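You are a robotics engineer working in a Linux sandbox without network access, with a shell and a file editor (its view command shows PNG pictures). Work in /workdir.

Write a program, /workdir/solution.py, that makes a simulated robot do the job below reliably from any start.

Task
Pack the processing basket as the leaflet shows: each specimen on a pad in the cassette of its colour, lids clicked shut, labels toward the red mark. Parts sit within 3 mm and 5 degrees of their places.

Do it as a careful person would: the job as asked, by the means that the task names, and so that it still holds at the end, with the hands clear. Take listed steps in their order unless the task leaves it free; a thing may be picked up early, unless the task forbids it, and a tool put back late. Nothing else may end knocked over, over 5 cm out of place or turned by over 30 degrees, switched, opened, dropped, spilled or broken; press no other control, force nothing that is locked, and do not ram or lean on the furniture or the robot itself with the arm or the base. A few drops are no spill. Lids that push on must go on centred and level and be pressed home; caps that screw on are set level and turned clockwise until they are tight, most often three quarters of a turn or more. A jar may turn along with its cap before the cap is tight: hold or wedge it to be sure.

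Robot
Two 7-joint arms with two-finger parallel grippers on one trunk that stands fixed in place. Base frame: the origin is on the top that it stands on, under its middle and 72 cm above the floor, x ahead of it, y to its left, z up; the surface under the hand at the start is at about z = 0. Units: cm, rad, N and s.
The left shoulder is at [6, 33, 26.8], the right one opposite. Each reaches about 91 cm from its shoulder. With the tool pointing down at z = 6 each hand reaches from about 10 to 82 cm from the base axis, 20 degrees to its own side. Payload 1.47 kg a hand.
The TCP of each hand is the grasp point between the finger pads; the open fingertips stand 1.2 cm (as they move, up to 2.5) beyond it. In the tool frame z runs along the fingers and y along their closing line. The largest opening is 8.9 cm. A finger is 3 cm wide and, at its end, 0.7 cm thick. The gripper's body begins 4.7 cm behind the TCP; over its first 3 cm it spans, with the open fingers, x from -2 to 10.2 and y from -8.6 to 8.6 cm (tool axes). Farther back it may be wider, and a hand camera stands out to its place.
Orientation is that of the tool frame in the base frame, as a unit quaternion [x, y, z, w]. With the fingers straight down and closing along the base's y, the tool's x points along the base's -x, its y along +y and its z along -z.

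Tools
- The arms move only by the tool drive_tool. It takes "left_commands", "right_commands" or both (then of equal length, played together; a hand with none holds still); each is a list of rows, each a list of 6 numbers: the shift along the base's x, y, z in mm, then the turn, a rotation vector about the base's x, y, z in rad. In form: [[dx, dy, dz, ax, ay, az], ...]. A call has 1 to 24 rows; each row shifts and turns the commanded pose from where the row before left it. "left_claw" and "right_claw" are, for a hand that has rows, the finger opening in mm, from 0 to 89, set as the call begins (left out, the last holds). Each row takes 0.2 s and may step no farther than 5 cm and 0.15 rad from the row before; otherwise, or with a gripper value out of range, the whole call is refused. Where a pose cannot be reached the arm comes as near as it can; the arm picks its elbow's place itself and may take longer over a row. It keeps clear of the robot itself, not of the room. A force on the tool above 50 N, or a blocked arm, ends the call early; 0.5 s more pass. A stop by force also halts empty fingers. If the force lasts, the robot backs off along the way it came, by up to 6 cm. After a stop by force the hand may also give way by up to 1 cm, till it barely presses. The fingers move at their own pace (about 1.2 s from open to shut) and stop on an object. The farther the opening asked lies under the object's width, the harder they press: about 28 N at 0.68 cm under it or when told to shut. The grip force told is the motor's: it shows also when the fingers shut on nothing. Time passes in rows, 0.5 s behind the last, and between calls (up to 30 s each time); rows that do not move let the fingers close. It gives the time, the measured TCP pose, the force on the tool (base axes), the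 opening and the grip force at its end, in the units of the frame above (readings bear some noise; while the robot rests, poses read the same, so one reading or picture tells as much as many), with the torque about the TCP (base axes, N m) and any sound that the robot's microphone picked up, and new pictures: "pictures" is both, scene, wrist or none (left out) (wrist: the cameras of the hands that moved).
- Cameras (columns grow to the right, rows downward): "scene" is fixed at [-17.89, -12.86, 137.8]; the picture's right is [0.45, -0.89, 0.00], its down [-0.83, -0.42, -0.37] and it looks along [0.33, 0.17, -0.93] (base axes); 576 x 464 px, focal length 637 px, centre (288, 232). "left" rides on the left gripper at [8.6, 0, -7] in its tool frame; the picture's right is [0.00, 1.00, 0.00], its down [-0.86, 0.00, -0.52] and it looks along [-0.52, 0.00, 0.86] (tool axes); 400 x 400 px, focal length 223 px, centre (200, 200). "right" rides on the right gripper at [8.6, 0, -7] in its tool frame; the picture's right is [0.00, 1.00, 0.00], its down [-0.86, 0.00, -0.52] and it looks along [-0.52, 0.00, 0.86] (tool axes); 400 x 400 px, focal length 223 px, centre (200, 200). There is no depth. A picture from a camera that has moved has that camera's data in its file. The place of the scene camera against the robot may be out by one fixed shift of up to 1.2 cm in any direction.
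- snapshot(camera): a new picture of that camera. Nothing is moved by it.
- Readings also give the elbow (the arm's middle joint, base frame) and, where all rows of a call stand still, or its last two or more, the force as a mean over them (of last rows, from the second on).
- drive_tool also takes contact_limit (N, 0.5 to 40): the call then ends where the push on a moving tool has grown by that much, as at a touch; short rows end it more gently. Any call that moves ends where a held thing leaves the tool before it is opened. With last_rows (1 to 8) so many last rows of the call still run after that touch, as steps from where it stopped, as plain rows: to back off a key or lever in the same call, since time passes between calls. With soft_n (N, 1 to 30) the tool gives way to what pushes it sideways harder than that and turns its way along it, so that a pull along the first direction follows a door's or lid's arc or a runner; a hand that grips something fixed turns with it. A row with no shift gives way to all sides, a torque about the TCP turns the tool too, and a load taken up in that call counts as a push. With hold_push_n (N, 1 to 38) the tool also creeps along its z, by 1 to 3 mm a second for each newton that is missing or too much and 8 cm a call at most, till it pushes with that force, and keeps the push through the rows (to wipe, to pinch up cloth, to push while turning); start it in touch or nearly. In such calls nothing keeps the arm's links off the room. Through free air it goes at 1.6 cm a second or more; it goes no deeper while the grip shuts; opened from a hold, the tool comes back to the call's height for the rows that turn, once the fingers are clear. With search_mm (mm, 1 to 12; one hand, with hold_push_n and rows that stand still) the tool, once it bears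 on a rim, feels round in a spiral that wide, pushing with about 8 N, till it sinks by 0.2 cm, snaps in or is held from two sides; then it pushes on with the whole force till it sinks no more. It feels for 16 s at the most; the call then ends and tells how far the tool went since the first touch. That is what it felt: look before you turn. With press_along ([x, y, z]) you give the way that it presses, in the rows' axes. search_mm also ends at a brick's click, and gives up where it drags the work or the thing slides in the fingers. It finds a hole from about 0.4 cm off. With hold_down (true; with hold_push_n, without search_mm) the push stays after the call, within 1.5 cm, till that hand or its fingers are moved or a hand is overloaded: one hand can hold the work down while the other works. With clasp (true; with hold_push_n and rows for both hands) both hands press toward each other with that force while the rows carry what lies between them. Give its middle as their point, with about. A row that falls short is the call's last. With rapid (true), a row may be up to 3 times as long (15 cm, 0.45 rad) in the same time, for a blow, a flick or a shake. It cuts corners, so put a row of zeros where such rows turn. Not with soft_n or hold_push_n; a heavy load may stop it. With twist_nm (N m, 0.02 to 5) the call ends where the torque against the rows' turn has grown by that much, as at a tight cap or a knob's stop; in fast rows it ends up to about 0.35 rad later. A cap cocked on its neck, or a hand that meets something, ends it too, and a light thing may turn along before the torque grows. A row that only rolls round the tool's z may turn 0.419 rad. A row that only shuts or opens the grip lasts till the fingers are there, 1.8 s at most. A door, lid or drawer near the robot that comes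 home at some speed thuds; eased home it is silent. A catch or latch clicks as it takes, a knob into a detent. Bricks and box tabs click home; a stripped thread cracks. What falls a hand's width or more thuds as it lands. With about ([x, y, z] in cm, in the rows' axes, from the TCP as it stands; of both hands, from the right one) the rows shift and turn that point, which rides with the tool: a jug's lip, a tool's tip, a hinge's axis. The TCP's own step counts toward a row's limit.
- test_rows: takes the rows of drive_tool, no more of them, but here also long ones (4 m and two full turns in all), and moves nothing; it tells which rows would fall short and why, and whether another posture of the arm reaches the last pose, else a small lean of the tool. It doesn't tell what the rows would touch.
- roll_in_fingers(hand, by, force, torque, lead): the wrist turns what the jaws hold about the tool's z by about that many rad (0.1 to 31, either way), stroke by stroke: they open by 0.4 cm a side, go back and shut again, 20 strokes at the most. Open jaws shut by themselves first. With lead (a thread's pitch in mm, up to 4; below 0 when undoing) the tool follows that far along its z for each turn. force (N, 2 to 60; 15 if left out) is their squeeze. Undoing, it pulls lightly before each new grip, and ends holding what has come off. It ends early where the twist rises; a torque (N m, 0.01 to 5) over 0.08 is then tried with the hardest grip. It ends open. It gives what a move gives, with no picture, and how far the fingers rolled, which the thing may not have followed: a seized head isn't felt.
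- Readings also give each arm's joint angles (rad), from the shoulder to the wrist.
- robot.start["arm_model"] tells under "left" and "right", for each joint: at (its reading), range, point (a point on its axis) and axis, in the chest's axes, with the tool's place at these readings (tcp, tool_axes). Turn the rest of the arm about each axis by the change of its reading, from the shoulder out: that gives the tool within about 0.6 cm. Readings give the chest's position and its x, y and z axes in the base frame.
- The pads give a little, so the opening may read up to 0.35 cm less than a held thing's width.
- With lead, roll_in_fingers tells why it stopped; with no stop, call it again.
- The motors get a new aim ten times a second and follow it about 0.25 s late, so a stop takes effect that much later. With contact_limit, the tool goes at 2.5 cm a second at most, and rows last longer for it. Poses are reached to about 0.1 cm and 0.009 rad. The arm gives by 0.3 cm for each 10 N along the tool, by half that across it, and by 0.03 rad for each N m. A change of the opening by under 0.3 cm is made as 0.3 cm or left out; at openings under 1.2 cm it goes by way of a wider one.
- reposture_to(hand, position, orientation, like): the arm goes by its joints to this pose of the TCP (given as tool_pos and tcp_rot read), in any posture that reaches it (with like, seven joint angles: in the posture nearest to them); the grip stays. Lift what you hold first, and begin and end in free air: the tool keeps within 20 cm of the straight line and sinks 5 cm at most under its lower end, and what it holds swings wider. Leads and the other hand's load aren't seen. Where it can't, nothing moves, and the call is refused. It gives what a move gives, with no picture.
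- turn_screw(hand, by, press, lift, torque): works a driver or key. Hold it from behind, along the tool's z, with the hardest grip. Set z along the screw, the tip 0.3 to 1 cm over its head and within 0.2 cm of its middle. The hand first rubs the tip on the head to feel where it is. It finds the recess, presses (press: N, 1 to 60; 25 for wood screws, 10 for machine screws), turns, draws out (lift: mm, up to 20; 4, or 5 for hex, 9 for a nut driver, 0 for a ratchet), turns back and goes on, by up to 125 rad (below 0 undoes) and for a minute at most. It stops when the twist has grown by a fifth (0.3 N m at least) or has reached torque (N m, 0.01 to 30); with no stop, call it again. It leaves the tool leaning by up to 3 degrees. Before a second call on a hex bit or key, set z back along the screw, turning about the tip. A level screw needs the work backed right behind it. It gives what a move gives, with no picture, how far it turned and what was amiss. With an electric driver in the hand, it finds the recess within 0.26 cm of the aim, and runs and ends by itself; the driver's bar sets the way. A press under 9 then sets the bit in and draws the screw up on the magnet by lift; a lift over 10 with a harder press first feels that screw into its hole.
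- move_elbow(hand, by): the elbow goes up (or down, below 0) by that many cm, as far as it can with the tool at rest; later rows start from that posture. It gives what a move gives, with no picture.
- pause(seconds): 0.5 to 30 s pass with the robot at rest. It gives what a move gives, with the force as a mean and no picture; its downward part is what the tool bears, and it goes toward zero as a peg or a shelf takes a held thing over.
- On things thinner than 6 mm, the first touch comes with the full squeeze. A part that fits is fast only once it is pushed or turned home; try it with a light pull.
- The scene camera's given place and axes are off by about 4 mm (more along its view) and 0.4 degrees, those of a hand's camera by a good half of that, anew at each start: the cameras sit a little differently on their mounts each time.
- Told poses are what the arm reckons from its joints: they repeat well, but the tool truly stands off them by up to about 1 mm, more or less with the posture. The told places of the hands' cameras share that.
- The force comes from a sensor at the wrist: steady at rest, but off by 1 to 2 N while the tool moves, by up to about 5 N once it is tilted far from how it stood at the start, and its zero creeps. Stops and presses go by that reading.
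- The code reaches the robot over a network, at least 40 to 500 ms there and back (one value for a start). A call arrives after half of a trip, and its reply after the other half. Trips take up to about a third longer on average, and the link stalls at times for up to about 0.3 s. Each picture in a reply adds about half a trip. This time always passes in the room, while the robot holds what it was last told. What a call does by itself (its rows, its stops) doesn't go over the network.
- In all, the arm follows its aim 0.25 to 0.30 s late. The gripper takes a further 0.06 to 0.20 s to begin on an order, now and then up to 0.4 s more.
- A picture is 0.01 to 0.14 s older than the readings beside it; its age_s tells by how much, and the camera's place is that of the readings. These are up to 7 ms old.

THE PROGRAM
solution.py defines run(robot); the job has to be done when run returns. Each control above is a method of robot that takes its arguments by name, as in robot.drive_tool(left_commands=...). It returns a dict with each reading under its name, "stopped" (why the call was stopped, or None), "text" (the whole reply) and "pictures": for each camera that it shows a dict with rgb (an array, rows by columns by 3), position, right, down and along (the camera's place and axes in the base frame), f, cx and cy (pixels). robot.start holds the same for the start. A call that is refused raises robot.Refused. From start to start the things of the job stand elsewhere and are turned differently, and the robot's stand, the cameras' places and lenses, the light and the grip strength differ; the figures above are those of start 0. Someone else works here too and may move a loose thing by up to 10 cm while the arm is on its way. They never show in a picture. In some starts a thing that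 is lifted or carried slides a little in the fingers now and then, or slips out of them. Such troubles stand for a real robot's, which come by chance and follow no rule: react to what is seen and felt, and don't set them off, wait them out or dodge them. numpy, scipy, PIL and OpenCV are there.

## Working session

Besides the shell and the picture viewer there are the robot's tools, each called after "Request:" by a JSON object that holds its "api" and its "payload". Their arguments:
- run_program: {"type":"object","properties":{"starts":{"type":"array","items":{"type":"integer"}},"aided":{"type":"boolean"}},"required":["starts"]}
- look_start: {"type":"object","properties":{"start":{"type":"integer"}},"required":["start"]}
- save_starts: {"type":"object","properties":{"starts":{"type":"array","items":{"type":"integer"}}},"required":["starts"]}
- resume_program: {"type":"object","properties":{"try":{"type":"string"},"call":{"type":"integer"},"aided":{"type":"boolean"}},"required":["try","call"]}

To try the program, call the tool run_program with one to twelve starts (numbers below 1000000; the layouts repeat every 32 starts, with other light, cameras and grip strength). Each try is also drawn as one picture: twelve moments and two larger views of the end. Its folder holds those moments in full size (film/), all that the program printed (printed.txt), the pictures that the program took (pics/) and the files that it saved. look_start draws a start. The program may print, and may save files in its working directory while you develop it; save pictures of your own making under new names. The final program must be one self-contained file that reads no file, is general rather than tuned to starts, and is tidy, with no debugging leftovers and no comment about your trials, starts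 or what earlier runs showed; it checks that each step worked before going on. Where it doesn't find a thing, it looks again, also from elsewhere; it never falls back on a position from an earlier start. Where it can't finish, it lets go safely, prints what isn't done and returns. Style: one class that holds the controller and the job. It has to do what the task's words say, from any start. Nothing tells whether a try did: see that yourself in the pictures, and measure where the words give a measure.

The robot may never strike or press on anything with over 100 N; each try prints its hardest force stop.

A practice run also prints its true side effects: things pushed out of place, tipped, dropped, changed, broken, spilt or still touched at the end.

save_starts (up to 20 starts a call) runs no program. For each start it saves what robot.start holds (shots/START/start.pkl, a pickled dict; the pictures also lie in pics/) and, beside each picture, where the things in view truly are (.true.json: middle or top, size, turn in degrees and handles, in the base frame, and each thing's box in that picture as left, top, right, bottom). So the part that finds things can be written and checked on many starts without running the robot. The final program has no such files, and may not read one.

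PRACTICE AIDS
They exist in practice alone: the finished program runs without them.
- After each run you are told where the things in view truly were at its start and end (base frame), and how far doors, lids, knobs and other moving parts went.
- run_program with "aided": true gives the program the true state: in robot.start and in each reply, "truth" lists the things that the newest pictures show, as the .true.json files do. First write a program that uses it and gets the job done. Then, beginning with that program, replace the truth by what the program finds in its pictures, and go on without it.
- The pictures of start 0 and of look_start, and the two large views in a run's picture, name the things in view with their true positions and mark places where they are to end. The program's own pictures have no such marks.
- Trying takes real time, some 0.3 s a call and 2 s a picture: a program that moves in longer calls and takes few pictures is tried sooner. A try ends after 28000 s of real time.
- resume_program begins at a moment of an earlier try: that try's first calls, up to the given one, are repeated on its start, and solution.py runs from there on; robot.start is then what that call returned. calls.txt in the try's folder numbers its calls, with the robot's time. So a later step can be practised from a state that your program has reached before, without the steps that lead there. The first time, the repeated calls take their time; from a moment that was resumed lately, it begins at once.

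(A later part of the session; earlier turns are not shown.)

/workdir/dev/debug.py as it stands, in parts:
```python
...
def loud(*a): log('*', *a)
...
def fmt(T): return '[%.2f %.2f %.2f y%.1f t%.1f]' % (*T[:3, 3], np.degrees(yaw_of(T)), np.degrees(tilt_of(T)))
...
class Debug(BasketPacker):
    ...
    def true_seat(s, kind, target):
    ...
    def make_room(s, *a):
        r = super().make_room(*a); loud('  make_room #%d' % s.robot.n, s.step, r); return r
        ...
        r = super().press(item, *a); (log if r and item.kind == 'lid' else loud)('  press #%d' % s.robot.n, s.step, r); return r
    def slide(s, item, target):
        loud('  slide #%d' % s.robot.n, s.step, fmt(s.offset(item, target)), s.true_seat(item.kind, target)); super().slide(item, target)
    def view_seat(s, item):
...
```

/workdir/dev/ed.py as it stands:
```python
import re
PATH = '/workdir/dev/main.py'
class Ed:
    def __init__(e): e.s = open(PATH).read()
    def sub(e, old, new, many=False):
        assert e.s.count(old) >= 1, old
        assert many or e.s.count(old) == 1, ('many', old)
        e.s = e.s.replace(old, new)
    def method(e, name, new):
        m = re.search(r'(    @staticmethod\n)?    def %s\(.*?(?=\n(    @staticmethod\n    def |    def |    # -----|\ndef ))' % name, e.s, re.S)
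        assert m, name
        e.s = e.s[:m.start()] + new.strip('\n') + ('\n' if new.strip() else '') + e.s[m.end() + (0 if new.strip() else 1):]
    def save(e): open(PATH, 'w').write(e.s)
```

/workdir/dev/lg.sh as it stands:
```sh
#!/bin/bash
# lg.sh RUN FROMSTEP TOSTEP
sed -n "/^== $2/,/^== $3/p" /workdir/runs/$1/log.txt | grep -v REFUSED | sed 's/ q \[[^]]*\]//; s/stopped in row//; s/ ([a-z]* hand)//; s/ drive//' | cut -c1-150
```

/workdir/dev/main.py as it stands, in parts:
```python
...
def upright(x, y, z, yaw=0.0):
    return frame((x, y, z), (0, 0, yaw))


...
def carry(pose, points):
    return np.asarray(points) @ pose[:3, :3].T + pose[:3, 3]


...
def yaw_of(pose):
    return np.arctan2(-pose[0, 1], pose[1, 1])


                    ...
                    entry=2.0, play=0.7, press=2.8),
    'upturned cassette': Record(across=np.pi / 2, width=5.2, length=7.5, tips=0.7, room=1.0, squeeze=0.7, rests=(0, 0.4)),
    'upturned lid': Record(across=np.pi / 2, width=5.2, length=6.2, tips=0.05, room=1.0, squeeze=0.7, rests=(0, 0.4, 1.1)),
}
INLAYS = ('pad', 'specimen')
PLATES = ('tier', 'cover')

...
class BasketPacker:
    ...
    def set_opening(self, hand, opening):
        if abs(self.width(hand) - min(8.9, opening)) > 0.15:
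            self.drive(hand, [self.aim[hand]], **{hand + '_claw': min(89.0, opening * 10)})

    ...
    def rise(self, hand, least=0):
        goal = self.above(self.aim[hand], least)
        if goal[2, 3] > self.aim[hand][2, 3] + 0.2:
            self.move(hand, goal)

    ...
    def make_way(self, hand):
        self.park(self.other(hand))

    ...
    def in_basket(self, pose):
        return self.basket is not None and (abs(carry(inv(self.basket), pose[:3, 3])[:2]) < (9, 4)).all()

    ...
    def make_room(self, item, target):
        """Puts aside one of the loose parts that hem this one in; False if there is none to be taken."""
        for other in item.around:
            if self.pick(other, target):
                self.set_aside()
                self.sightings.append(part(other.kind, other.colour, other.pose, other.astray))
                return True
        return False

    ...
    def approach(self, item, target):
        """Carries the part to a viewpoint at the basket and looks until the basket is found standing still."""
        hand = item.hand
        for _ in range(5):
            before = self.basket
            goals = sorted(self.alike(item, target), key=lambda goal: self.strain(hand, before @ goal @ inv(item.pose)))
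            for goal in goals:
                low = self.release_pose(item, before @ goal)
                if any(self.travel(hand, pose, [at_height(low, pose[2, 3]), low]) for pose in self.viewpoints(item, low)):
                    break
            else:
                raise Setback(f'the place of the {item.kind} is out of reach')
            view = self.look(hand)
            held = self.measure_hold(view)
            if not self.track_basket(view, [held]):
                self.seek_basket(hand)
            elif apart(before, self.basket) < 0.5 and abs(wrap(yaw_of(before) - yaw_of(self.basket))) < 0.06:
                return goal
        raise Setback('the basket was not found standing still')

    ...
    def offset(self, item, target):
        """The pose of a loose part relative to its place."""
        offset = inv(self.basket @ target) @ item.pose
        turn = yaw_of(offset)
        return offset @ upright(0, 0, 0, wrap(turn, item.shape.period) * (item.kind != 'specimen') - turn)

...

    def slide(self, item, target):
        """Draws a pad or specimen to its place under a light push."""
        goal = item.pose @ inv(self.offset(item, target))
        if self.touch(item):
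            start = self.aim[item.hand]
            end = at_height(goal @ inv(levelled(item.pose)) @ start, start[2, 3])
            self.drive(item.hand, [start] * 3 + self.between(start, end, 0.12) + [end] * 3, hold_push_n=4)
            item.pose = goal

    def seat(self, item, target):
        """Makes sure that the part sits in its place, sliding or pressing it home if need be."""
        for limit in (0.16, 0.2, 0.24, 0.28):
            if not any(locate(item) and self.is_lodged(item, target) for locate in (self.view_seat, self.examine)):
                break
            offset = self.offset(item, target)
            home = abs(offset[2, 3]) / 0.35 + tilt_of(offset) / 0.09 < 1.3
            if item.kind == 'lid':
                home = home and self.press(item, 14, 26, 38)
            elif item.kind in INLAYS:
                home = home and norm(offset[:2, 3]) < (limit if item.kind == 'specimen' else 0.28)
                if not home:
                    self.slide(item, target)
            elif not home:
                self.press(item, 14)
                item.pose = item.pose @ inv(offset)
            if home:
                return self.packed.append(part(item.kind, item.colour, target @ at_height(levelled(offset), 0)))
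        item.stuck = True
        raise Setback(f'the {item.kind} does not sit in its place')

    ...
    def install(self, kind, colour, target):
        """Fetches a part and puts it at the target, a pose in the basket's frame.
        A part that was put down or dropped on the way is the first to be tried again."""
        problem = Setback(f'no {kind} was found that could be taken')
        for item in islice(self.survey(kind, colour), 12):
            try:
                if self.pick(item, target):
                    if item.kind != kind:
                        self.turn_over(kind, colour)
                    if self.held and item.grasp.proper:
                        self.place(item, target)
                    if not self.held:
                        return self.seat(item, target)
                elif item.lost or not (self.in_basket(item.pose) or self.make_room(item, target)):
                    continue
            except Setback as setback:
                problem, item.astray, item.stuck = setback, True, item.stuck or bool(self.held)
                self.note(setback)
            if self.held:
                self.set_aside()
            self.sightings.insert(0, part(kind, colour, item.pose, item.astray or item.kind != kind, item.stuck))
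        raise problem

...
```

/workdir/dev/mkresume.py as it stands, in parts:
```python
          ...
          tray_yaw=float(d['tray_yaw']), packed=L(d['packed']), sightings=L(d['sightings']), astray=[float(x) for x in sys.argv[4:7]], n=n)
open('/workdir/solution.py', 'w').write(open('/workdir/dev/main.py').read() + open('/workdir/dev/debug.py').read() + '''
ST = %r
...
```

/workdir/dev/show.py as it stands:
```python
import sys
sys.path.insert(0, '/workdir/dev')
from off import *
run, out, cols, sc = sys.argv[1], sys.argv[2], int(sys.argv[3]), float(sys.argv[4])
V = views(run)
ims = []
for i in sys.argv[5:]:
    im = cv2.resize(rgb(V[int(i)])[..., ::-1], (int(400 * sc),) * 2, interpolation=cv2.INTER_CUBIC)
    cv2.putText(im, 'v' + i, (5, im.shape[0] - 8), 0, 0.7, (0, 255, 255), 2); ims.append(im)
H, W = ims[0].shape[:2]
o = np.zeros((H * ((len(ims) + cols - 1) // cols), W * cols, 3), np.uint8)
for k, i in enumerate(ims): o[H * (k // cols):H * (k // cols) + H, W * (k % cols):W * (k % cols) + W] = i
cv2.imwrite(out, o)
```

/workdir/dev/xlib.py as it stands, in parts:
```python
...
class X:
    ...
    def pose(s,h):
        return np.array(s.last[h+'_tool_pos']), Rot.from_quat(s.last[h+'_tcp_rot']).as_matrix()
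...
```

Request:
{"api": "run_program", "payload": {"starts": [121,124,100,153,130,131,132,135,137,140,145,150], "aided": true}}

```text
start 121: the program ran to its end; ended at 1120 s after 675 calls; force stops 0; side effects: none; picture: runs/031_start121/film.png
truly, at the start (base frame, cm): processing basket middle [50.2, 21.3, 3.9], turned -113.0 degrees; upper tier middle [77.4, 3.7, 1.7], turned -167.0 degrees; large cassette middle [89.1, 17.1, 1.3], turned -167.0 degrees; biopsy pad middle [33.3, 14.2, 1.3], turned -169.0 degrees; inked specimen middle [19.0, 3.5, 1.3], turned -169.0 degrees; large cassette middle [67.8, 22.7, 1.3], turned -167.0 degrees; biopsy pad middle [25.4, 12.7, 1.3], turned -169.0 degrees; inked specimen middle [34.7, 6.5, 1.3], turned -169.0 degrees; large cassette middle [86.3, 27.0, 1.3], turned -167.0 degrees; biopsy pad middle [17.5, 11.2, 1.3], turned -169.0 degrees; inked specimen middle [11.1, 2.1, 1.3], turned -169.0 degrees; large cassette middle [77.0, 24.8, 1.3], turned -167.0 degrees; biopsy pad middle [9.7, 9.7, 1.3], turned -169.0 degrees; inked specimen middle [26.8, 5.0, 1.3], turned -169.0 degrees; basket cover middle [75.0, 13.7, 1.8], turned -167.0 degrees; cassette lid middle [36.2, -1.7, 1.4], turned -169.0 degrees
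truly, at the end (base frame, cm): processing basket middle [48.9, 12.8, 3.9], turned -113.0 degrees; upper tier middle [49.0, 12.8, 5.2], turned -113.0 degrees; basket cover middle [48.9, 12.8, 7.9], turned -113.0 degrees; basket leaflet middle [65.9, -18.5, 13.3], turned -170.0 degrees; specimen tray middle [23.0, 3.8, 0.6], turned -169.0 degrees
The basket is packed.
worst true: [('14:specimen', [0.03, 0.23, 0.08, 0.0, 0.0]), ('5:specimen', [0.15, -0.05, -0.02, -0.0, 0.0])]
calls 675 refused 0 views 127 real 2225

start 124: the program ran to its end; ended at 215 s after 141 calls; force stops 0; side effects: none; picture: runs/031_start124/film.png
truly, at the start (base frame, cm): processing basket middle [24.5, -0.8, 3.9], turned -91.0 degrees; upper tier middle [43.8, 26.0, 1.7], turned -90.0 degrees; large cassette middle [33.3, 40.4, 1.3], turned -90.0 degrees; biopsy pad middle [21.7, -16.9, 1.3], turned -91.0 degrees; inked specimen middle [29.2, -33.0, 1.3], turned -91.0 degrees; large cassette middle [23.1, 20.9, 1.3], turned -90.0 degrees; biopsy pad middle [21.6, -24.9, 1.3], turned -91.0 degrees; inked specimen middle [29.5, -17.0, 1.3], turned -91.0 degrees; large cassette middle [23.0, 39.9, 1.3], turned -90.0 degrees; biopsy pad middle [21.4, -32.9, 1.3], turned -91.0 degrees; inked specimen middle [29.1, -41.0, 1.3], turned -91.0 degrees; large cassette middle [23.0, 30.4, 1.3], turned -90.0 degrees; biopsy pad middle [21.3, -40.9, 1.3], turned -91.0 degrees; inked specimen middle [29.4, -25.0, 1.3], turned -91.0 degrees; basket cover middle [33.5, 25.9, 1.8], turned -90.0 degrees; cassette lid middle [37.8, -17.2, 1.4], turned -91.0 degrees
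truly, at the end (base frame, cm): processing basket middle [24.5, -0.8, 3.9], turned -91.0 degrees; upper tier middle [43.8, 26.0, 1.7], turned -90.0 degrees; large cassette middle [24.6, 3.3, 2.7], turned -91.0 degrees; biopsy pad middle [23.2, -7.1, 3.7], turned 178.0 degrees; inked specimen middle [29.2, -33.0, 1.3], turned -91.0 degrees; large cassette middle [24.5, -5.0, 2.7], turned -91.0 degrees; biopsy pad middle [21.6, -24.9, 1.3], turned -91.0 degrees; inked specimen middle [29.5, -17.0, 1.3], turned -91.0 degrees; large cassette middle [23.0, 39.9, 1.3], turned -90.0 degrees; biopsy pad middle [21.4, -32.9, 1.3], turned -91.0 degrees; inked specimen middle [29.1, -41.0, 1.3], turned -91.0 degrees; large cassette middle [23.0, 30.4, 1.3], turned -90.0 degrees; biopsy pad middle [21.3, -40.9, 1.3], turned -91.0 degrees; inked specimen middle [29.4, -25.0, 1.3], turned -91.0 degrees; basket cover middle [33.5, 25.9, 1.8], turned -90.0 degrees; cassette lid middle [37.8, -17.2, 1.4], turned -91.0 degrees
Stopped, as the pad left the fingers. Not packed: teal pad, teal pad, yellow specimen, green specimen, lid, lid, tier, blue cassette, orange cassette, teal pad, teal pad, blue specimen, orange specimen, lid, lid, cover
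['3:pad left the fingers']
worst true: [('2:cassette', [0.1, 0.07, 0.05, 0.0, 0.0]), ('1:cassette', [-0.0, 0.03, 0.05, 0.0, 0.0])]
calls 141 refused 0 views 47 real 387

start 100: the program ran to its end; ended at 925 s after 637 calls; force stops 0; side effects: none; picture: runs/031_start100/film.png
truly, at the start (base frame, cm): processing basket middle [19.1, -3.0, 3.9], turned 71.0 degrees; upper tier middle [44.7, 24.1, 1.7], turned -92.0 degrees; large cassette middle [34.7, 38.8, 1.3], turned -92.0 degrees; biopsy pad middle [21.4, -20.5, 1.3], turned -92.0 degrees; inked specimen middle [28.6, -36.8, 1.3], turned -92.0 degrees; large cassette middle [23.9, 19.6, 1.3], turned -92.0 degrees; biopsy pad middle [21.1, -28.5, 1.3], turned -92.0 degrees; inked specimen middle [29.2, -20.8, 1.3], turned -92.0 degrees; large cassette middle [24.4, 38.6, 1.3], turned -92.0 degrees; biopsy pad middle [20.8, -36.5, 1.3], turned -92.0 degrees; inked specimen middle [28.2, -44.8, 1.3], turned -92.0 degrees; large cassette middle [24.9, 32.0, 1.3], turned -91.0 degrees; biopsy pad middle [20.5, -44.5, 1.3], turned -92.0 degrees; inked specimen middle [28.9, -28.8, 1.3], turned -92.0 degrees; basket cover middle [34.5, 24.3, 1.8], turned -92.0 degrees; cassette lid middle [37.5, -21.1, 1.4], turned -92.0 degrees
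truly, at the end (base frame, cm): processing basket middle [19.1, -3.0, 3.9], turned 71.0 degrees; upper tier middle [19.2, -3.0, 5.2], turned -108.0 degrees; basket cover middle [19.2, -3.0, 7.9], turned -108.0 degrees; specimen tray middle [29.2, -32.8, 0.6], turned -92.0 degrees; cassette tray middle [34.5, 28.8, 0.5], turned -92.0 degrees
The basket is packed.
['8:lid left the fingers']
worst true: [('12:pad', [0.05, -0.25, 0.03, 1.0, 0.0]), ('14:specimen', [0.05, -0.25, -0.02, 0.0, 0.0])]
calls 637 refused 0 views 116 real 1872

start 153: the program ran to its end; ended at 1212 s after 717 calls; force stops 0; side effects: none; picture: runs/031_start153/film.png
truly, at the start (base frame, cm): processing basket middle [50.2, 21.3, 3.9], turned -113.0 degrees; upper tier middle [77.4, 3.7, 1.7], turned -167.0 degrees; large cassette middle [89.1, 17.1, 1.3], turned -167.0 degrees; biopsy pad middle [33.3, 14.2, 1.3], turned -169.0 degrees; inked specimen middle [19.0, 3.5, 1.3], turned -169.0 degrees; large cassette middle [67.8, 22.7, 1.3], turned -167.0 degrees; biopsy pad middle [25.4, 12.7, 1.3], turned -169.0 degrees; inked specimen middle [34.7, 6.5, 1.3], turned -169.0 degrees; large cassette middle [86.3, 27.0, 1.3], turned -167.0 degrees; biopsy pad middle [17.5, 11.2, 1.3], turned -169.0 degrees; inked specimen middle [11.1, 2.1, 1.3], turned -169.0 degrees; large cassette middle [77.0, 24.8, 1.3], turned -167.0 degrees; biopsy pad middle [9.7, 9.7, 1.3], turned -169.0 degrees; inked specimen middle [26.8, 5.0, 1.3], turned -169.0 degrees; basket cover middle [75.0, 13.7, 1.8], turned -167.0 degrees; cassette lid middle [36.2, -1.7, 1.4], turned -169.0 degrees
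truly, at the end (base frame, cm): processing basket middle [50.2, 21.3, 3.9], turned -113.0 degrees; upper tier middle [50.3, 21.3, 5.2], turned 67.0 degrees; basket cover middle [50.1, 21.3, 7.9], turned 67.0 degrees; basket leaflet middle [65.9, -18.5, 13.3], turned -170.0 degrees; specimen tray middle [23.0, 3.8, 0.6], turned -169.0 degrees
The basket is packed.
['4:pad left the fingers']
worst true: [('3:pad', [-0.17, -0.07, 0.03, 0.0, 0.0]), ('15:specimen', [0.03, 0.12, 0.08, 0.0, 0.0])]
calls 717 refused 0 views 129 real 2368

start 130: the program ran to its end; ended at 976 s after 667 calls; force stops 0; side effects: none; picture: runs/031_start130/film.png
truly, at the start (base frame, cm): processing basket middle [24.7, 7.0, 3.9], turned -20.0 degrees; upper tier middle [40.1, 32.6, 1.7], turned -86.0 degrees; large cassette middle [28.7, 46.3, 1.3], turned -86.0 degrees; biopsy pad middle [21.7, -11.1, 1.3], turned -85.0 degrees; inked specimen middle [31.0, -26.2, 1.3], turned -85.0 degrees; large cassette middle [19.8, 26.2, 1.3], turned -86.0 degrees; biopsy pad middle [22.4, -19.0, 1.3], turned -85.0 degrees; inked specimen middle [29.5, -10.3, 1.3], turned -85.0 degrees; large cassette middle [18.5, 45.1, 1.3], turned -86.0 degrees; biopsy pad middle [23.2, -27.0, 1.3], turned -85.0 degrees; inked specimen middle [31.7, -34.2, 1.3], turned -85.0 degrees; large cassette middle [19.2, 35.6, 1.3], turned -86.0 degrees; biopsy pad middle [24.0, -34.9, 1.3], turned -85.0 degrees; inked specimen middle [30.2, -18.3, 1.3], turned -85.0 degrees; basket cover middle [29.9, 31.9, 1.8], turned -86.0 degrees; cassette lid middle [37.7, -9.5, 1.4], turned -85.0 degrees
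truly, at the end (base frame, cm): processing basket middle [24.7, 7.0, 3.9], turned -20.0 degrees; upper tier middle [24.7, 7.1, 5.2], turned 160.0 degrees; basket cover middle [24.7, 7.0, 7.9], turned 160.0 degrees; cassette tray middle [29.4, 36.4, 0.5], turned -86.0 degrees; specimen tray middle [31.1, -22.2, 0.6], turned -85.0 degrees; towel middle [19.7, -66.6, 0.1], its own corners [[-1.8, -52.2, 0.1], [0.0, -82.3, 0.2], [40.3, -80.3, 0.1], [38.4, -50.3, 0.1]], 100% lying open
The basket is packed.
worst true: [('7:lid', [-0.19, 0.02, 0.1, 0.0, 0.0]), ('4:pad', [-0.2, 0.03, 0.03, 1.0, 0.0])]
calls 666 refused 1 views 114 real 1964

start 131: the program ran to its end; ended at 959 s after 670 calls; force stops 0; side effects: none; picture: runs/031_start131/film.png
truly, at the start (base frame, cm): processing basket middle [24.8, 14.9, 3.9], turned -141.0 degrees; upper tier middle [38.2, 41.2, 1.7], turned -82.0 degrees; large cassette middle [25.9, 54.0, 1.3], turned -82.0 degrees; biopsy pad middle [24.1, -2.7, 1.3], turned -84.0 degrees; inked specimen middle [33.4, -17.8, 1.3], turned -84.0 degrees; large cassette middle [18.5, 33.3, 1.3], turned -82.0 degrees; biopsy pad middle [24.9, -10.6, 1.3], turned -84.0 degrees; inked specimen middle [31.8, -1.9, 1.3], turned -84.0 degrees; large cassette middle [15.7, 52.1, 1.3], turned -82.0 degrees; biopsy pad middle [25.7, -18.6, 1.3], turned -84.0 degrees; inked specimen middle [34.3, -25.8, 1.3], turned -84.0 degrees; large cassette middle [17.1, 42.7, 1.3], turned -82.0 degrees; biopsy pad middle [26.5, -26.6, 1.3], turned -84.0 degrees; inked specimen middle [32.6, -9.9, 1.3], turned -84.0 degrees; basket cover middle [28.0, 39.7, 1.8], turned -82.0 degrees; cassette lid middle [40.1, -1.1, 1.4], turned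 -84.0 degrees
truly, at the end (base frame, cm): processing basket middle [24.8, 14.9, 3.9], turned -141.0 degrees; upper tier middle [24.9, 14.9, 5.2], turned -141.0 degrees; basket cover middle [24.7, 14.9, 7.9], turned -141.0 degrees; cassette tray middle [27.3, 44.1, 0.5], turned -82.0 degrees; towel middle [26.2, -59.7, 0.1], its own corners [[3.6, -47.0, 0.1], [7.8, -76.9, 0.2], [47.8, -71.8, 0.1], [43.6, -42.0, 0.1]], 100% lying open; basket leaflet middle [60.6, 28.6, 13.3], turned -76.0 degrees; specimen tray middle [33.5, -13.8, 0.6], turned -84.0 degrees
The basket is packed.
worst true: [('13:pad', [-0.13, 0.12, 0.03, 0.0, 0.0]), ('2:cassette', [0.01, 0.15, 0.05, 0.0, 0.0])]
calls 668 refused 2 views 120 real 1878

start 132: the program ran to its end; ended at 1020 s after 630 calls; force stops 0; side effects: none; picture: runs/031_start132/film.png
truly, at the start (base frame, cm): processing basket middle [19.1, -3.0, 3.9], turned 71.0 degrees; upper tier middle [44.7, 24.1, 1.7], turned -92.0 degrees; large cassette middle [34.7, 38.8, 1.3], turned -92.0 degrees; biopsy pad middle [21.4, -20.5, 1.3], turned -92.0 degrees; inked specimen middle [28.6, -36.8, 1.3], turned -92.0 degrees; large cassette middle [23.9, 19.6, 1.3], turned -92.0 degrees; biopsy pad middle [21.1, -28.5, 1.3], turned -92.0 degrees; inked specimen middle [29.2, -20.8, 1.3], turned -92.0 degrees; large cassette middle [24.4, 38.6, 1.3], turned -92.0 degrees; biopsy pad middle [20.8, -36.5, 1.3], turned -92.0 degrees; inked specimen middle [28.2, -44.8, 1.3], turned -92.0 degrees; large cassette middle [24.9, 32.0, 1.3], turned -91.0 degrees; biopsy pad middle [20.5, -44.5, 1.3], turned -92.0 degrees; inked specimen middle [28.9, -28.8, 1.3], turned -92.0 degrees; basket cover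 middle [34.5, 24.3, 1.8], turned -92.0 degrees; cassette lid middle [37.5, -21.1, 1.4], turned -92.0 degrees
truly, at the end (base frame, cm): processing basket middle [19.1, -3.0, 3.9], turned 71.0 degrees; upper tier middle [19.2, -3.0, 5.2], turned -108.0 degrees; basket cover middle [19.1, -3.0, 7.9], turned -108.0 degrees; specimen tray middle [29.2, -32.8, 0.6], turned -92.0 degrees; cassette tray middle [34.5, 28.8, 0.5], turned -92.0 degrees
The basket is packed.
worst true: [('14:specimen', [0.02, -0.15, 0.08, 0.0, 0.0]), ('15:specimen', [0.13, -0.04, 0.08, 0.0, 0.0])]
calls 630 refused 0 views 112 real 1996

start 135: the program ran to its end; ended at 936 s after 674 calls; force stops 0; side effects: none; picture: runs/031_start135/film.png
truly, at the start (base frame, cm): processing basket middle [23.6, 6.6, 3.9], turned -105.0 degrees; upper tier middle [42.6, 33.2, 1.7], turned -90.0 degrees; large cassette middle [32.2, 47.7, 1.3], turned -90.0 degrees; biopsy pad middle [20.9, -11.1, 1.3], turned -90.0 degrees; inked specimen middle [28.8, -27.0, 1.3], turned -90.0 degrees; large cassette middle [21.9, 28.2, 1.3], turned -90.0 degrees; biopsy pad middle [21.0, -19.1, 1.3], turned -90.0 degrees; inked specimen middle [28.7, -11.0, 1.3], turned -90.0 degrees; large cassette middle [21.9, 47.2, 1.3], turned -90.0 degrees; biopsy pad middle [21.0, -27.1, 1.3], turned -90.0 degrees; inked specimen middle [28.9, -35.0, 1.3], turned -90.0 degrees; large cassette middle [21.9, 37.7, 1.3], turned -90.0 degrees; biopsy pad middle [21.1, -35.1, 1.3], turned -90.0 degrees; inked specimen middle [28.8, -19.0, 1.3], turned -90.0 degrees; basket cover middle [32.3, 33.2, 1.8], turned -90.0 degrees; cassette lid middle [37.0, -11.0, 1.4], turned -90.0 degrees
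truly, at the end (base frame, cm): processing basket middle [23.6, 6.6, 3.9], turned -105.0 degrees; upper tier middle [23.7, 6.6, 5.2], turned -104.0 degrees; basket cover middle [23.6, 6.6, 7.9], turned -104.0 degrees; cassette tray middle [32.2, 37.7, 0.5], turned -90.0 degrees; specimen tray middle [29.3, -23.0, 0.6], turned -90.0 degrees; towel middle [15.6, -66.6, 0.1], its own corners [[-5.0, -50.9, 0.1], [-5.1, -81.0, 0.2], [35.2, -81.6, 0.1], [35.3, -51.5, 0.1]], 100% lying open
The basket is packed.
worst true: [('15:specimen', [0.01, 0.24, 0.08, 0.0, 0.0]), ('9:tier', [-0.03, 0.1, -0.1, 0.0, 0.0])]
calls 672 refused 2 views 119 real 1886

start 137: the program ran to its end; ended at 1298 s after 715 calls; force stops 0; side effects: none; picture: runs/031_start137/film.png
truly, at the start (base frame, cm): processing basket middle [18.8, -5.0, 3.9], turned 75.0 degrees; upper tier middle [47.2, 12.7, 1.7], turned -101.0 degrees; large cassette middle [45.9, 28.2, 1.3], turned -1.0 degrees; biopsy pad middle [19.0, -24.9, 1.3], turned -102.0 degrees; inked specimen middle [23.3, -42.1, 1.3], turned -102.0 degrees; large cassette middle [25.9, 11.6, 1.3], turned -101.0 degrees; biopsy pad middle [17.3, -32.7, 1.3], turned -102.0 degrees; inked specimen middle [26.6, -26.5, 1.3], turned -102.0 degrees; large cassette middle [29.4, 30.3, 1.3], turned -101.0 degrees; biopsy pad middle [15.7, -40.5, 1.3], turned -102.0 degrees; inked specimen middle [21.6, -50.0, 1.3], turned -102.0 degrees; large cassette middle [27.7, 20.9, 1.3], turned -101.0 degrees; biopsy pad middle [14.0, -48.4, 1.3], turned -102.0 degrees; inked specimen middle [24.9, -34.3, 1.3], turned -102.0 degrees; basket cover middle [37.1, 14.6, 1.8], turned -101.0 degrees; cassette lid middle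 [34.7, -28.2, 1.4], turned -102.0 degrees
truly, at the end (base frame, cm): processing basket middle [18.8, -5.0, 3.9], turned 75.0 degrees; upper tier middle [18.9, -4.9, 5.2], turned 75.0 degrees; basket cover middle [18.9, -5.0, 7.9], turned -105.0 degrees; specimen tray middle [24.6, -38.3, 0.6], turned -102.0 degrees; cassette tray middle [37.8, 19.0, 0.5], turned -101.0 degrees; basket leaflet middle [59.2, -22.3, 13.3], turned -99.0 degrees
The basket is packed.
worst true: [('16:lid', [0.04, -0.18, 0.2, 0.0, 0.0]), ('17:lid', [0.11, -0.14, 0.2, 0.0, 0.0])]
calls 713 refused 2 views 122 real 2541

start 140: the program ran to its end; ended at 1110 s after 717 calls; force stops 0; side effects: none; picture: runs/031_start140/film.png
truly, at the start (base frame, cm): processing basket middle [23.8, -5.5, 3.9], turned 8.0 degrees; upper tier middle [45.3, 16.9, 1.7], turned -91.0 degrees; large cassette middle [40.4, 33.5, 1.3], turned 89.0 degrees; biopsy pad middle [23.7, -26.9, 1.3], turned -91.0 degrees; inked specimen middle [31.1, -43.0, 1.3], turned -91.0 degrees; large cassette middle [24.5, 12.3, 1.3], turned -91.0 degrees; biopsy pad middle [23.5, -34.8, 1.3], turned -91.0 degrees; inked specimen middle [31.5, -27.0, 1.3], turned -91.0 degrees; large cassette middle [30.3, 33.6, 1.3], turned 86.0 degrees; biopsy pad middle [23.3, -42.8, 1.3], turned -91.0 degrees; inked specimen middle [30.9, -51.0, 1.3], turned -91.0 degrees; large cassette middle [24.7, 21.8, 1.3], turned -91.0 degrees; biopsy pad middle [23.1, -50.8, 1.3], turned -91.0 degrees; inked specimen middle [31.3, -35.0, 1.3], turned -91.0 degrees; basket cover middle [35.0, 17.1, 1.8], turned -91.0 degrees; cassette lid middle [39.8, -27.2, 1.4], turned -91.0 degrees
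truly, at the end (base frame, cm): processing basket middle [23.8, -5.5, 3.9], turned 8.0 degrees; upper tier middle [23.9, -5.5, 5.2], turned 8.0 degrees; basket cover middle [23.8, -5.5, 7.9], turned 8.0 degrees; specimen tray middle [31.7, -39.0, 0.6], turned -91.0 degrees; cassette tray middle [35.0, 21.6, 0.5], turned -91.0 degrees
The basket is packed.
['3:pad left the fingers', '13:pad left the fingers', '16:lid left the fingers', '16:lid left the fingers']
worst true: [('17:lid', [0.14, 0.07, 0.2, 0.0, 0.0]), ('16:lid', [0.04, -0.08, 0.2, 1.0, 0.0])]
calls 717 refused 0 views 138 real 2156

start 145: the program ran to its end; ended at 1131 s after 697 calls; force stops 0; side effects: none; picture: runs/031_start145/film.png
truly, at the start (base frame, cm): processing basket middle [24.7, 3.5, 3.9], turned -171.0 degrees; upper tier middle [41.6, 27.0, 1.7], turned -91.0 degrees; large cassette middle [36.5, 41.9, 1.3], turned 92.0 degrees; biopsy pad middle [19.4, -14.7, 1.3], turned -91.0 degrees; inked specimen middle [27.0, -30.8, 1.3], turned -91.0 degrees; large cassette middle [20.9, 22.3, 1.3], turned -91.0 degrees; biopsy pad middle [19.3, -22.7, 1.3], turned -91.0 degrees; inked specimen middle [27.2, -14.8, 1.3], turned -91.0 degrees; large cassette middle [21.1, 41.3, 1.3], turned -91.0 degrees; biopsy pad middle [19.2, -30.7, 1.3], turned -91.0 degrees; inked specimen middle [26.9, -38.8, 1.3], turned -91.0 degrees; large cassette middle [21.0, 31.8, 1.3], turned -91.0 degrees; biopsy pad middle [19.1, -38.7, 1.3], turned -91.0 degrees; inked specimen middle [27.1, -22.8, 1.3], turned -91.0 degrees; basket cover middle [31.3, 27.2, 1.8], turned -91.0 degrees; cassette lid middle [35.5, -14.9, 1.4], turned -91.0 degrees
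truly, at the end (base frame, cm): processing basket middle [24.7, 3.5, 3.9], turned -171.0 degrees; upper tier middle [24.8, 3.5, 5.2], turned 9.0 degrees; basket cover middle [24.7, 3.5, 7.9], turned 9.0 degrees; cassette tray middle [31.3, 31.7, 0.5], turned -91.0 degrees; specimen tray middle [27.6, -26.8, 0.6], turned -91.0 degrees; towel middle [13.1, -70.1, 0.1], its own corners [[-7.2, -54.0, 0.1], [-7.8, -84.2, 0.2], [32.5, -85.5, 0.1], [33.1, -55.4, 0.1]], 100% lying open
The basket is packed.
worst true: [('16:lid', [-0.15, 0.02, 0.2, 0.0, 0.0]), ('14:specimen', [-0.13, 0.12, 0.08, -0.0, 0.0])]
calls 694 refused 3 views 116 real 2155

start 150: the program ran to its end; ended at 1077 s after 749 calls; force stops 0; side effects: none; picture: runs/031_start150/film.png
truly, at the start (base frame, cm): processing basket middle [18.9, -8.9, 3.9], turned -129.0 degrees; upper tier middle [46.1, 11.2, 1.7], turned -97.0 degrees; large cassette middle [37.6, 26.9, 1.3], turned -97.0 degrees; biopsy pad middle [19.2, -27.0, 1.3], turned -101.0 degrees; inked specimen middle [23.9, -44.1, 1.3], turned -101.0 degrees; large cassette middle [25.0, 8.8, 1.3], turned -97.0 degrees; biopsy pad middle [17.7, -34.8, 1.3], turned -101.0 degrees; inked specimen middle [26.9, -28.4, 1.3], turned -101.0 degrees; large cassette middle [27.3, 27.6, 1.3], turned -97.0 degrees; biopsy pad middle [16.2, -42.7, 1.3], turned -101.0 degrees; inked specimen middle [22.4, -52.0, 1.3], turned -101.0 degrees; large cassette middle [26.1, 18.2, 1.3], turned -97.0 degrees; biopsy pad middle [14.7, -50.5, 1.3], turned -101.0 degrees; inked specimen middle [25.4, -36.3, 1.3], turned -101.0 degrees; basket cover middle [35.9, 12.4, 1.8], turned -97.0 degrees; cassette lid middle [35.0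, -30.0, 1.4], turned -101.0 degrees
truly, at the end (base frame, cm): processing basket middle [18.9, -8.9, 3.9], turned -129.0 degrees; upper tier middle [18.9, -8.8, 5.2], turned -129.0 degrees; basket cover middle [18.9, -8.9, 7.9], turned -129.0 degrees; specimen tray middle [25.1, -40.3, 0.6], turned -101.0 degrees; cassette tray middle [36.3, 16.9, 0.5], turned -97.0 degrees
The basket is packed.
['4:pad left the fingers', '18:cover left the fingers']
worst true: [('16:lid', [-0.17, 0.01, 0.2, 1.0, 0.0]), ('17:lid', [-0.12, -0.0, 0.2, 1.0, 0.0])]
calls 748 refused 1 views 130 real 2168
```

```bash
cd /workdir; dev/lg.sh 031_start124 3:pad 5:spec | grep -v -E "both" | head -24; grep -h "TRUE 1[67]:lid" runs/03[01]_*/log.txt | tr -d '[]' | awk '{print $5}' | sort | uniq -c;  grep -h "TRUE [78]:lid" runs/03[01]_*/log.txt | tr -d '[]' | awk '{print $5}' | sort | uniq -c; python3 dev/show.py 031_start124 /tmp/a.png 4 1.1 15 16 17 18 19 20 21 22
```

```text
== 3:pad teal #79 t=131.2 real=236
  v22 detect pad teal 30 ['[21.84 -16.89 1.10 y-90.3 t0.0]', '[21.32 -40.89 1.10 y-90.3 t0.0]', '[21.60 -24.89 1.10 y-90.3 t0.0]', '[21.36 -32.89 1.10
  #83 right t 140.4 [38.53, -27.7, 27.99] F [0.0, 0.0, 0.2] w 5.4 0.1   
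  hover #85 3:pad right (0, 0) cost 0.0 [21.84 -16.89 13.00 y-0.3 t0.0] [ 0.8 -0.8 -0.   3.  -0.   1.  -2.3] 10s
  v23 inspect 3:pad True [21.73 -16.89 1.10 y-90.9 t0.0] err [0.03 0.01 0.  ] yaw 0.1 tilt 0 (44/44)
  #92 right t 155.3 [21.73, -16.87, 3.53] F [-0.3, 0.0, 0.5] w 4.39 16.1   
  #95 repos right t 162.1 [22.62, -7.41, 14.75] F [-0.2, 0.1, 0.2] w 3.72 0.0  stopped: the held thing left the tool 
* SETBACK #96 v25 3:pad the pad left the fingers
*   v26 examine 3:pad [22.64 -7.42 12.32 y178.8 t0.7] -> [23.20 -7.09 3.55 y-2.5 t0.0]  err [0.   0.01 0.05] yaw -0.5 tilt 0 8s
*   hover FAILED #100 3:pad [23.20 -7.09 3.55 y-2.5 t0.0] 0s
*   v28 examine 3:pad [23.20 -7.09 3.55 y-2.5 t0.0] -> [23.19 -7.06 3.65 y-2.4 t0.0]  err [-0.01  0.04  0.15] yaw -0.4 tilt 0 7s
*   hover FAILED #104 3:pad [23.19 -7.06 3.65 y-2.4 t0.0] 0s
*   v30 examine 3:pad [23.19 -7.06 3.65 y-2.4 t0.0] -> [23.18 -7.07 3.63 y-2.4 t0.0]  err [-0.02  0.03  0.13] yaw -0.4 tilt 0 5s
*   hover FAILED #108 3:pad [23.18 -7.07 3.63 y-2.4 t0.0] 0s
*   v32 examine 3:pad [23.18 -7.07 3.63 y-2.4 t0.0] -> [23.20 -7.06 3.63 y-2.4 t0.0]  err [0.   0.04 0.13] yaw -0.4 tilt 0 6s
*   hover FAILED #112 3:pad [23.20 -7.06 3.63 y-2.4 t0.0] 0s
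*   v34 examine 3:pad [23.20 -7.06 3.63 y-2.4 t0.0] -> [23.19 -7.06 3.61 y-2.4 t0.0]  err [-0.01  0.04  0.11] yaw -0.4 tilt 0 8s
*   hover FAILED #116 3:pad [23.19 -7.06 3.61 y-2.4 t0.0] 0s
*   v36 examine 3:pad [23.19 -7.06 3.61 y-2.4 t0.0] -> [23.20 -7.05 3.58 y-2.5 t0.0]  err [0.   0.05 0.08] yaw -0.5 tilt 0 7s
*   hover FAILED #120 3:pad [23.20 -7.05 3.58 y-2.5 t0.0] 0s
*   v38 examine 3:pad [23.20 -7.05 3.58 y-2.5 t0.0] -> [23.19 -7.07 3.61 y-2.4 t0.0]  err [-0.01  0.03  0.11] yaw -0.4 tilt 0 7s
*   hover FAILED #124 3:pad [23.19 -7.07 3.61 y-2.4 t0.0] 0s
*   v40 examine 3:pad [23.19 -7.07 3.61 y-2.4 t0.0] -> [23.18 -7.07 3.63 y-2.4 t0.0]  err [-0.02  0.03  0.13] yaw -0.4 tilt 0 8s
*   hover FAILED #128 3:pad [23.18 -7.07 3.63 y-2.4 t0.0] 0s
     31 
     15 0.2
     20 
     26 0.1
```

```bash
cd /workdir; python3 dev/show.py 031_start124 /tmp/a.png 2 2 25 26; grep -h "TRUE 1[67]:lid" runs/03[01]_*/log.txt | head -5
```

```text
  TRUE 16:lid None
  TRUE 17:lid None
  TRUE 16:lid None
  TRUE 17:lid None
  TRUE 16:lid [ 0.04 -0.18  0.2   0.    0.  ]
```

View /tmp/a.png

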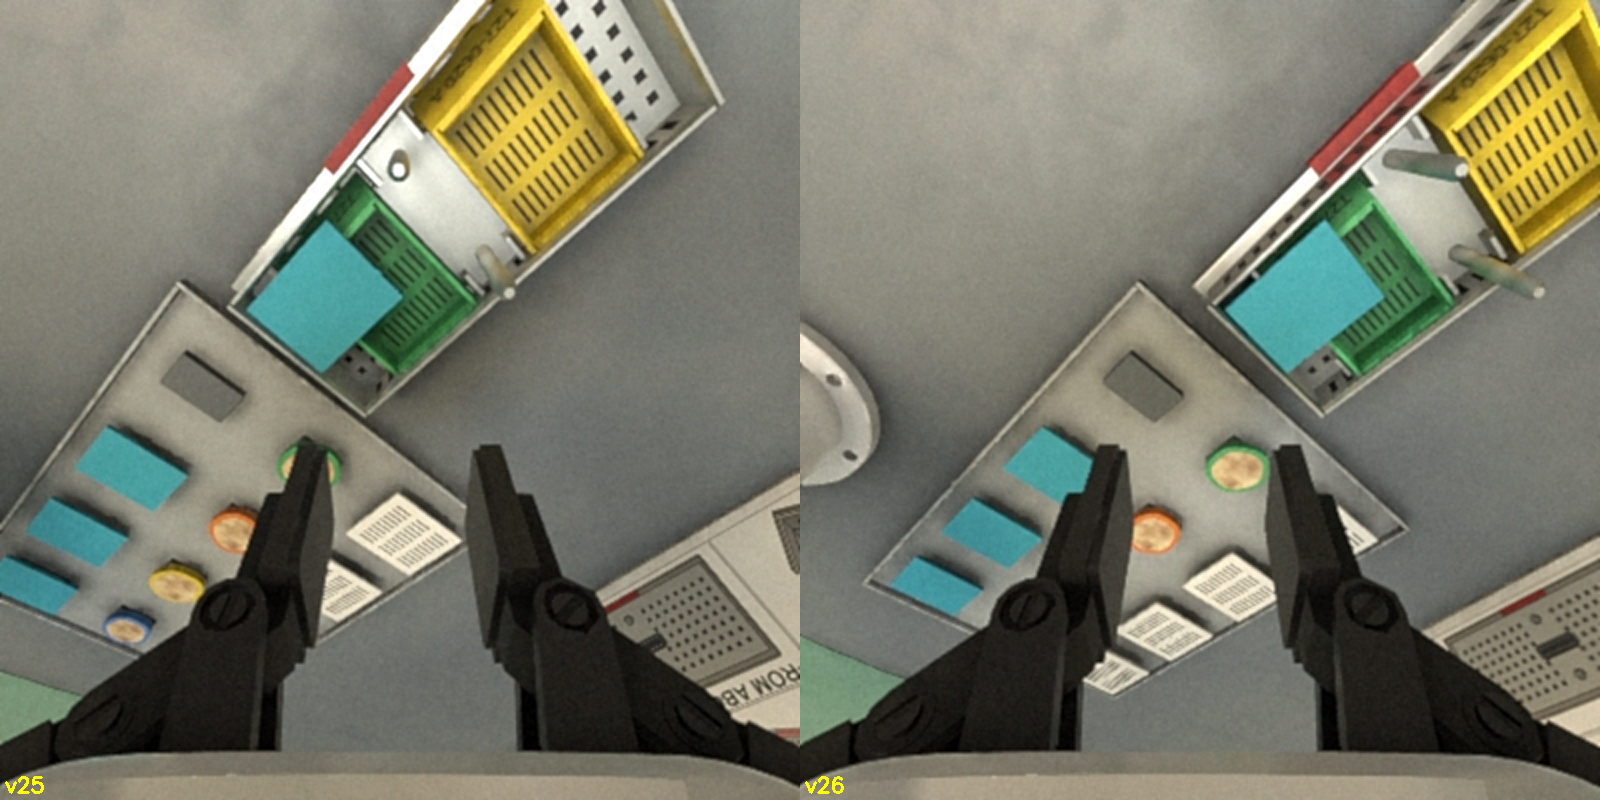

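```bash
cd /workdir/dev; cat > e21.py <<'EOF'
from ed import Ed
e=Ed()
e.sub('''    'upturned cassette': Record(across=np.pi / 2, width=5.2, length=7.5, tips=0.7, room=1.0, squeeze=0.7, rests=(0, 0.4)),
    'upturned lid': Record(across=np.pi / 2, width=5.2, length=6.2, tips=0.05, room=1.0, squeeze=0.7, rests=(0, 0.4, 1.1)),
''','''    'upturned cassette': Record(across=np.pi / 2, width=5.2, length=7.5, tips=0.7, room=1.0, squeeze=0.7,
                                rests=(0, 0.4), press=1.7),
    'upturned lid': Record(across=np.pi / 2, width=5.2, length=6.2, tips=0.05, room=1.0, squeeze=0.7,
                           rests=(0, 0.4, 1.1), press=0.3),
''')
e.sub('''        """Puts aside one of the loose parts that hem this one in; False if there is none to be taken."""
''','''        """Draws a part that lies in the basket away from its walls; elsewhere puts aside one of the loose parts
        that hem it in. False if there is none to be taken."""
        if self.in_basket(item.pose):
            x, _, z = carry(inv(self.basket), item.pose[:3, 3])
            self.slide(item, upright(*carry(self.basket, (np.clip(x, -5.3, 5.3), 0, z)), yaw_of(item.pose)))
            return True
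''')
e.sub('''        hand = item.hand
        self.set_opening(hand, 0)
''','''        hand = item.hand
        self.make_way(hand)
        self.rise(hand)
        self.set_opening(hand, 0)
''')
e.sub('''    def slide(self, item, target):
        """Draws a pad or specimen to its place under a light push."""
        goal = item.pose @ inv(self.offset(item, target))
''','''    def slide(self, item, goal):
        """Draws a part in the basket to a level pose under a light push."""
''')
e.sub("self.slide(item, target)","self.slide(item, item.pose @ inv(offset))")
e.sub("elif item.lost or not (self.in_basket(item.pose) or self.make_room(item, target)):","elif item.lost or not self.make_room(item, target):")
e.save()
s=open('debug.py').read()
s=s.replace("""    def slide(s, item, target):
        loud('  slide #%d' % s.robot.n, s.step, fmt(s.offset(item, target)), s.true_seat(item.kind, target)); super().slide(item, target)""","""    def slide(s, item, goal):
        loud('  slide #%d' % s.robot.n, s.step, fmt(inv(goal) @ item.pose), s.true_seat(item.kind, s.goal)); super().slide(item, goal)""")
open('debug.py','w').write(s)
EOF
python3 e21.py; python3 lint.py; cat mkresume.py
```

```text
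never called __init__
unknown attrs set()
unused top []
long lines [828, 1256] lines 1475
# mkresume.py RUN VIEW NSTEPS [x y z]  -> writes solution.py that goes on from the state of that view; xyz: astray part
import sys, pickle, base64
sys.path.insert(0, '/workdir/dev')
from off import *
run, i, n = sys.argv[1], int(sys.argv[2]), int(sys.argv[3])
V = views(run); d = V[i]
L = lambda ps: [(k, c, p.tolist()) for k, c, p in ps]
st = dict(mount={h: [v for v in V if v['hand'] == h][-1]['mount'].tolist() for h in HANDS}, basket=d['basket'].tolist(), bench=d['bench'].tolist(),
          tray_yaw=float(d['tray_yaw']), packed=L(d['packed']), sightings=L(d['sightings']), astray=[float(x) for x in sys.argv[4:7]], n=n)
open('/workdir/solution.py', 'w').write(open('/workdir/dev/main.py').read() + open('/workdir/dev/debug.py').read() + '''
ST = %r
class Resumed(Debug):
    def find_bench(s):
        s.mount = {h: np.array(m) for h, m in ST['mount'].items()}; s.basket = np.array(ST['basket']); s.bench = np.array(ST['bench']); s.tray_yaw = ST['tray_yaw']
        s.packed, s.sightings = ([part(k, c, np.array(p)) for k, c, p in ST[key]] for key in ('packed', 'sightings'))
        s.first = len(s.packed); s.k = 0
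        if ST['astray']: s.sightings.insert(0, part(*LEAFLET[s.first - 1][:2], upright(*ST['astray']), True))
    def find_basket(s): pass
    def install(s, *a):
        s.k += 1
        if s.k >= s.first + ST['n']: raise Setback('enough')
        if s.k >= s.first: super().install(*a)
Debug = Resumed
''' % st)
print('call', d['call'])
```

```bash
cd /workdir; python3 dev/mkresume.py 031_start124 25 2 22.64 -7.42 12.3
```

```text
call 98
```

Request:
{"api": "resume_program", "payload": {"try": "031_start124", "call": 96, "aided": true}}

```text
start 124: the program ran to its end; ended at 303 s after 85 calls; force stops 0; side effects: none; picture: runs/032_start124/film.png
truly, at the start (base frame, cm): processing basket middle [24.5, -0.8, 3.9], turned -91.0 degrees; upper tier middle [43.8, 26.0, 1.7], turned -90.0 degrees; large cassette middle [33.3, 40.4, 1.3], turned -90.0 degrees; biopsy pad middle [21.7, -16.9, 1.3], turned -91.0 degrees; inked specimen middle [29.2, -33.0, 1.3], turned -91.0 degrees; large cassette middle [23.1, 20.9, 1.3], turned -90.0 degrees; biopsy pad middle [21.6, -24.9, 1.3], turned -91.0 degrees; inked specimen middle [29.5, -17.0, 1.3], turned -91.0 degrees; large cassette middle [23.0, 39.9, 1.3], turned -90.0 degrees; biopsy pad middle [21.4, -32.9, 1.3], turned -91.0 degrees; inked specimen middle [29.1, -41.0, 1.3], turned -91.0 degrees; large cassette middle [23.0, 30.4, 1.3], turned -90.0 degrees; biopsy pad middle [21.3, -40.9, 1.3], turned -91.0 degrees; inked specimen middle [29.4, -25.0, 1.3], turned -91.0 degrees; basket cover middle [33.5, 25.9, 1.8], turned -90.0 degrees; cassette lid middle [37.8, -17.2, 1.4], turned -91.0 degrees
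truly, at the end (base frame, cm): processing basket middle [24.5, -0.8, 3.9], turned -91.0 degrees; upper tier middle [43.8, 26.0, 1.7], turned -90.0 degrees; large cassette middle [24.6, 3.3, 2.7], turned -91.0 degrees; biopsy pad middle [25.2, 3.2, 2.3], turned 89.0 degrees; inked specimen middle [29.2, -33.0, 1.3], turned -91.0 degrees; large cassette middle [24.5, -4.9, 2.7], turned -91.0 degrees; biopsy pad middle [21.6, -24.9, 1.3], turned -91.0 degrees; inked specimen middle [29.5, -17.0, 1.3], turned -91.0 degrees; large cassette middle [23.0, 39.9, 1.3], turned -90.0 degrees; biopsy pad middle [21.4, -32.9, 1.3], turned -91.0 degrees; inked specimen middle [29.1, -41.0, 1.3], turned -91.0 degrees; large cassette middle [23.0, 30.4, 1.3], turned -90.0 degrees; biopsy pad middle [25.2, -4.9, 2.3], turned -91.0 degrees; inked specimen middle [29.4, -25.0, 1.3], turned -91.0 degrees; basket cover middle [33.5, 25.9, 1.8], turned -90.0 degrees; cassette lid middle [37.8, -17.2, 1.4], turned -91.0 degrees
Stopped, as enough. Not packed: yellow specimen, green specimen, lid, lid, tier, blue cassette, orange cassette, teal pad, teal pad, blue specimen, orange specimen, lid, lid, cover
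worst true: [('4:pad', [-0.01, 0.12, 0.03, 0.0, 0.0]), ('3:pad', [0.09, -0.02, 0.03, 0.0, 0.0])]
calls 85 refused 0 views 15 real 317
```

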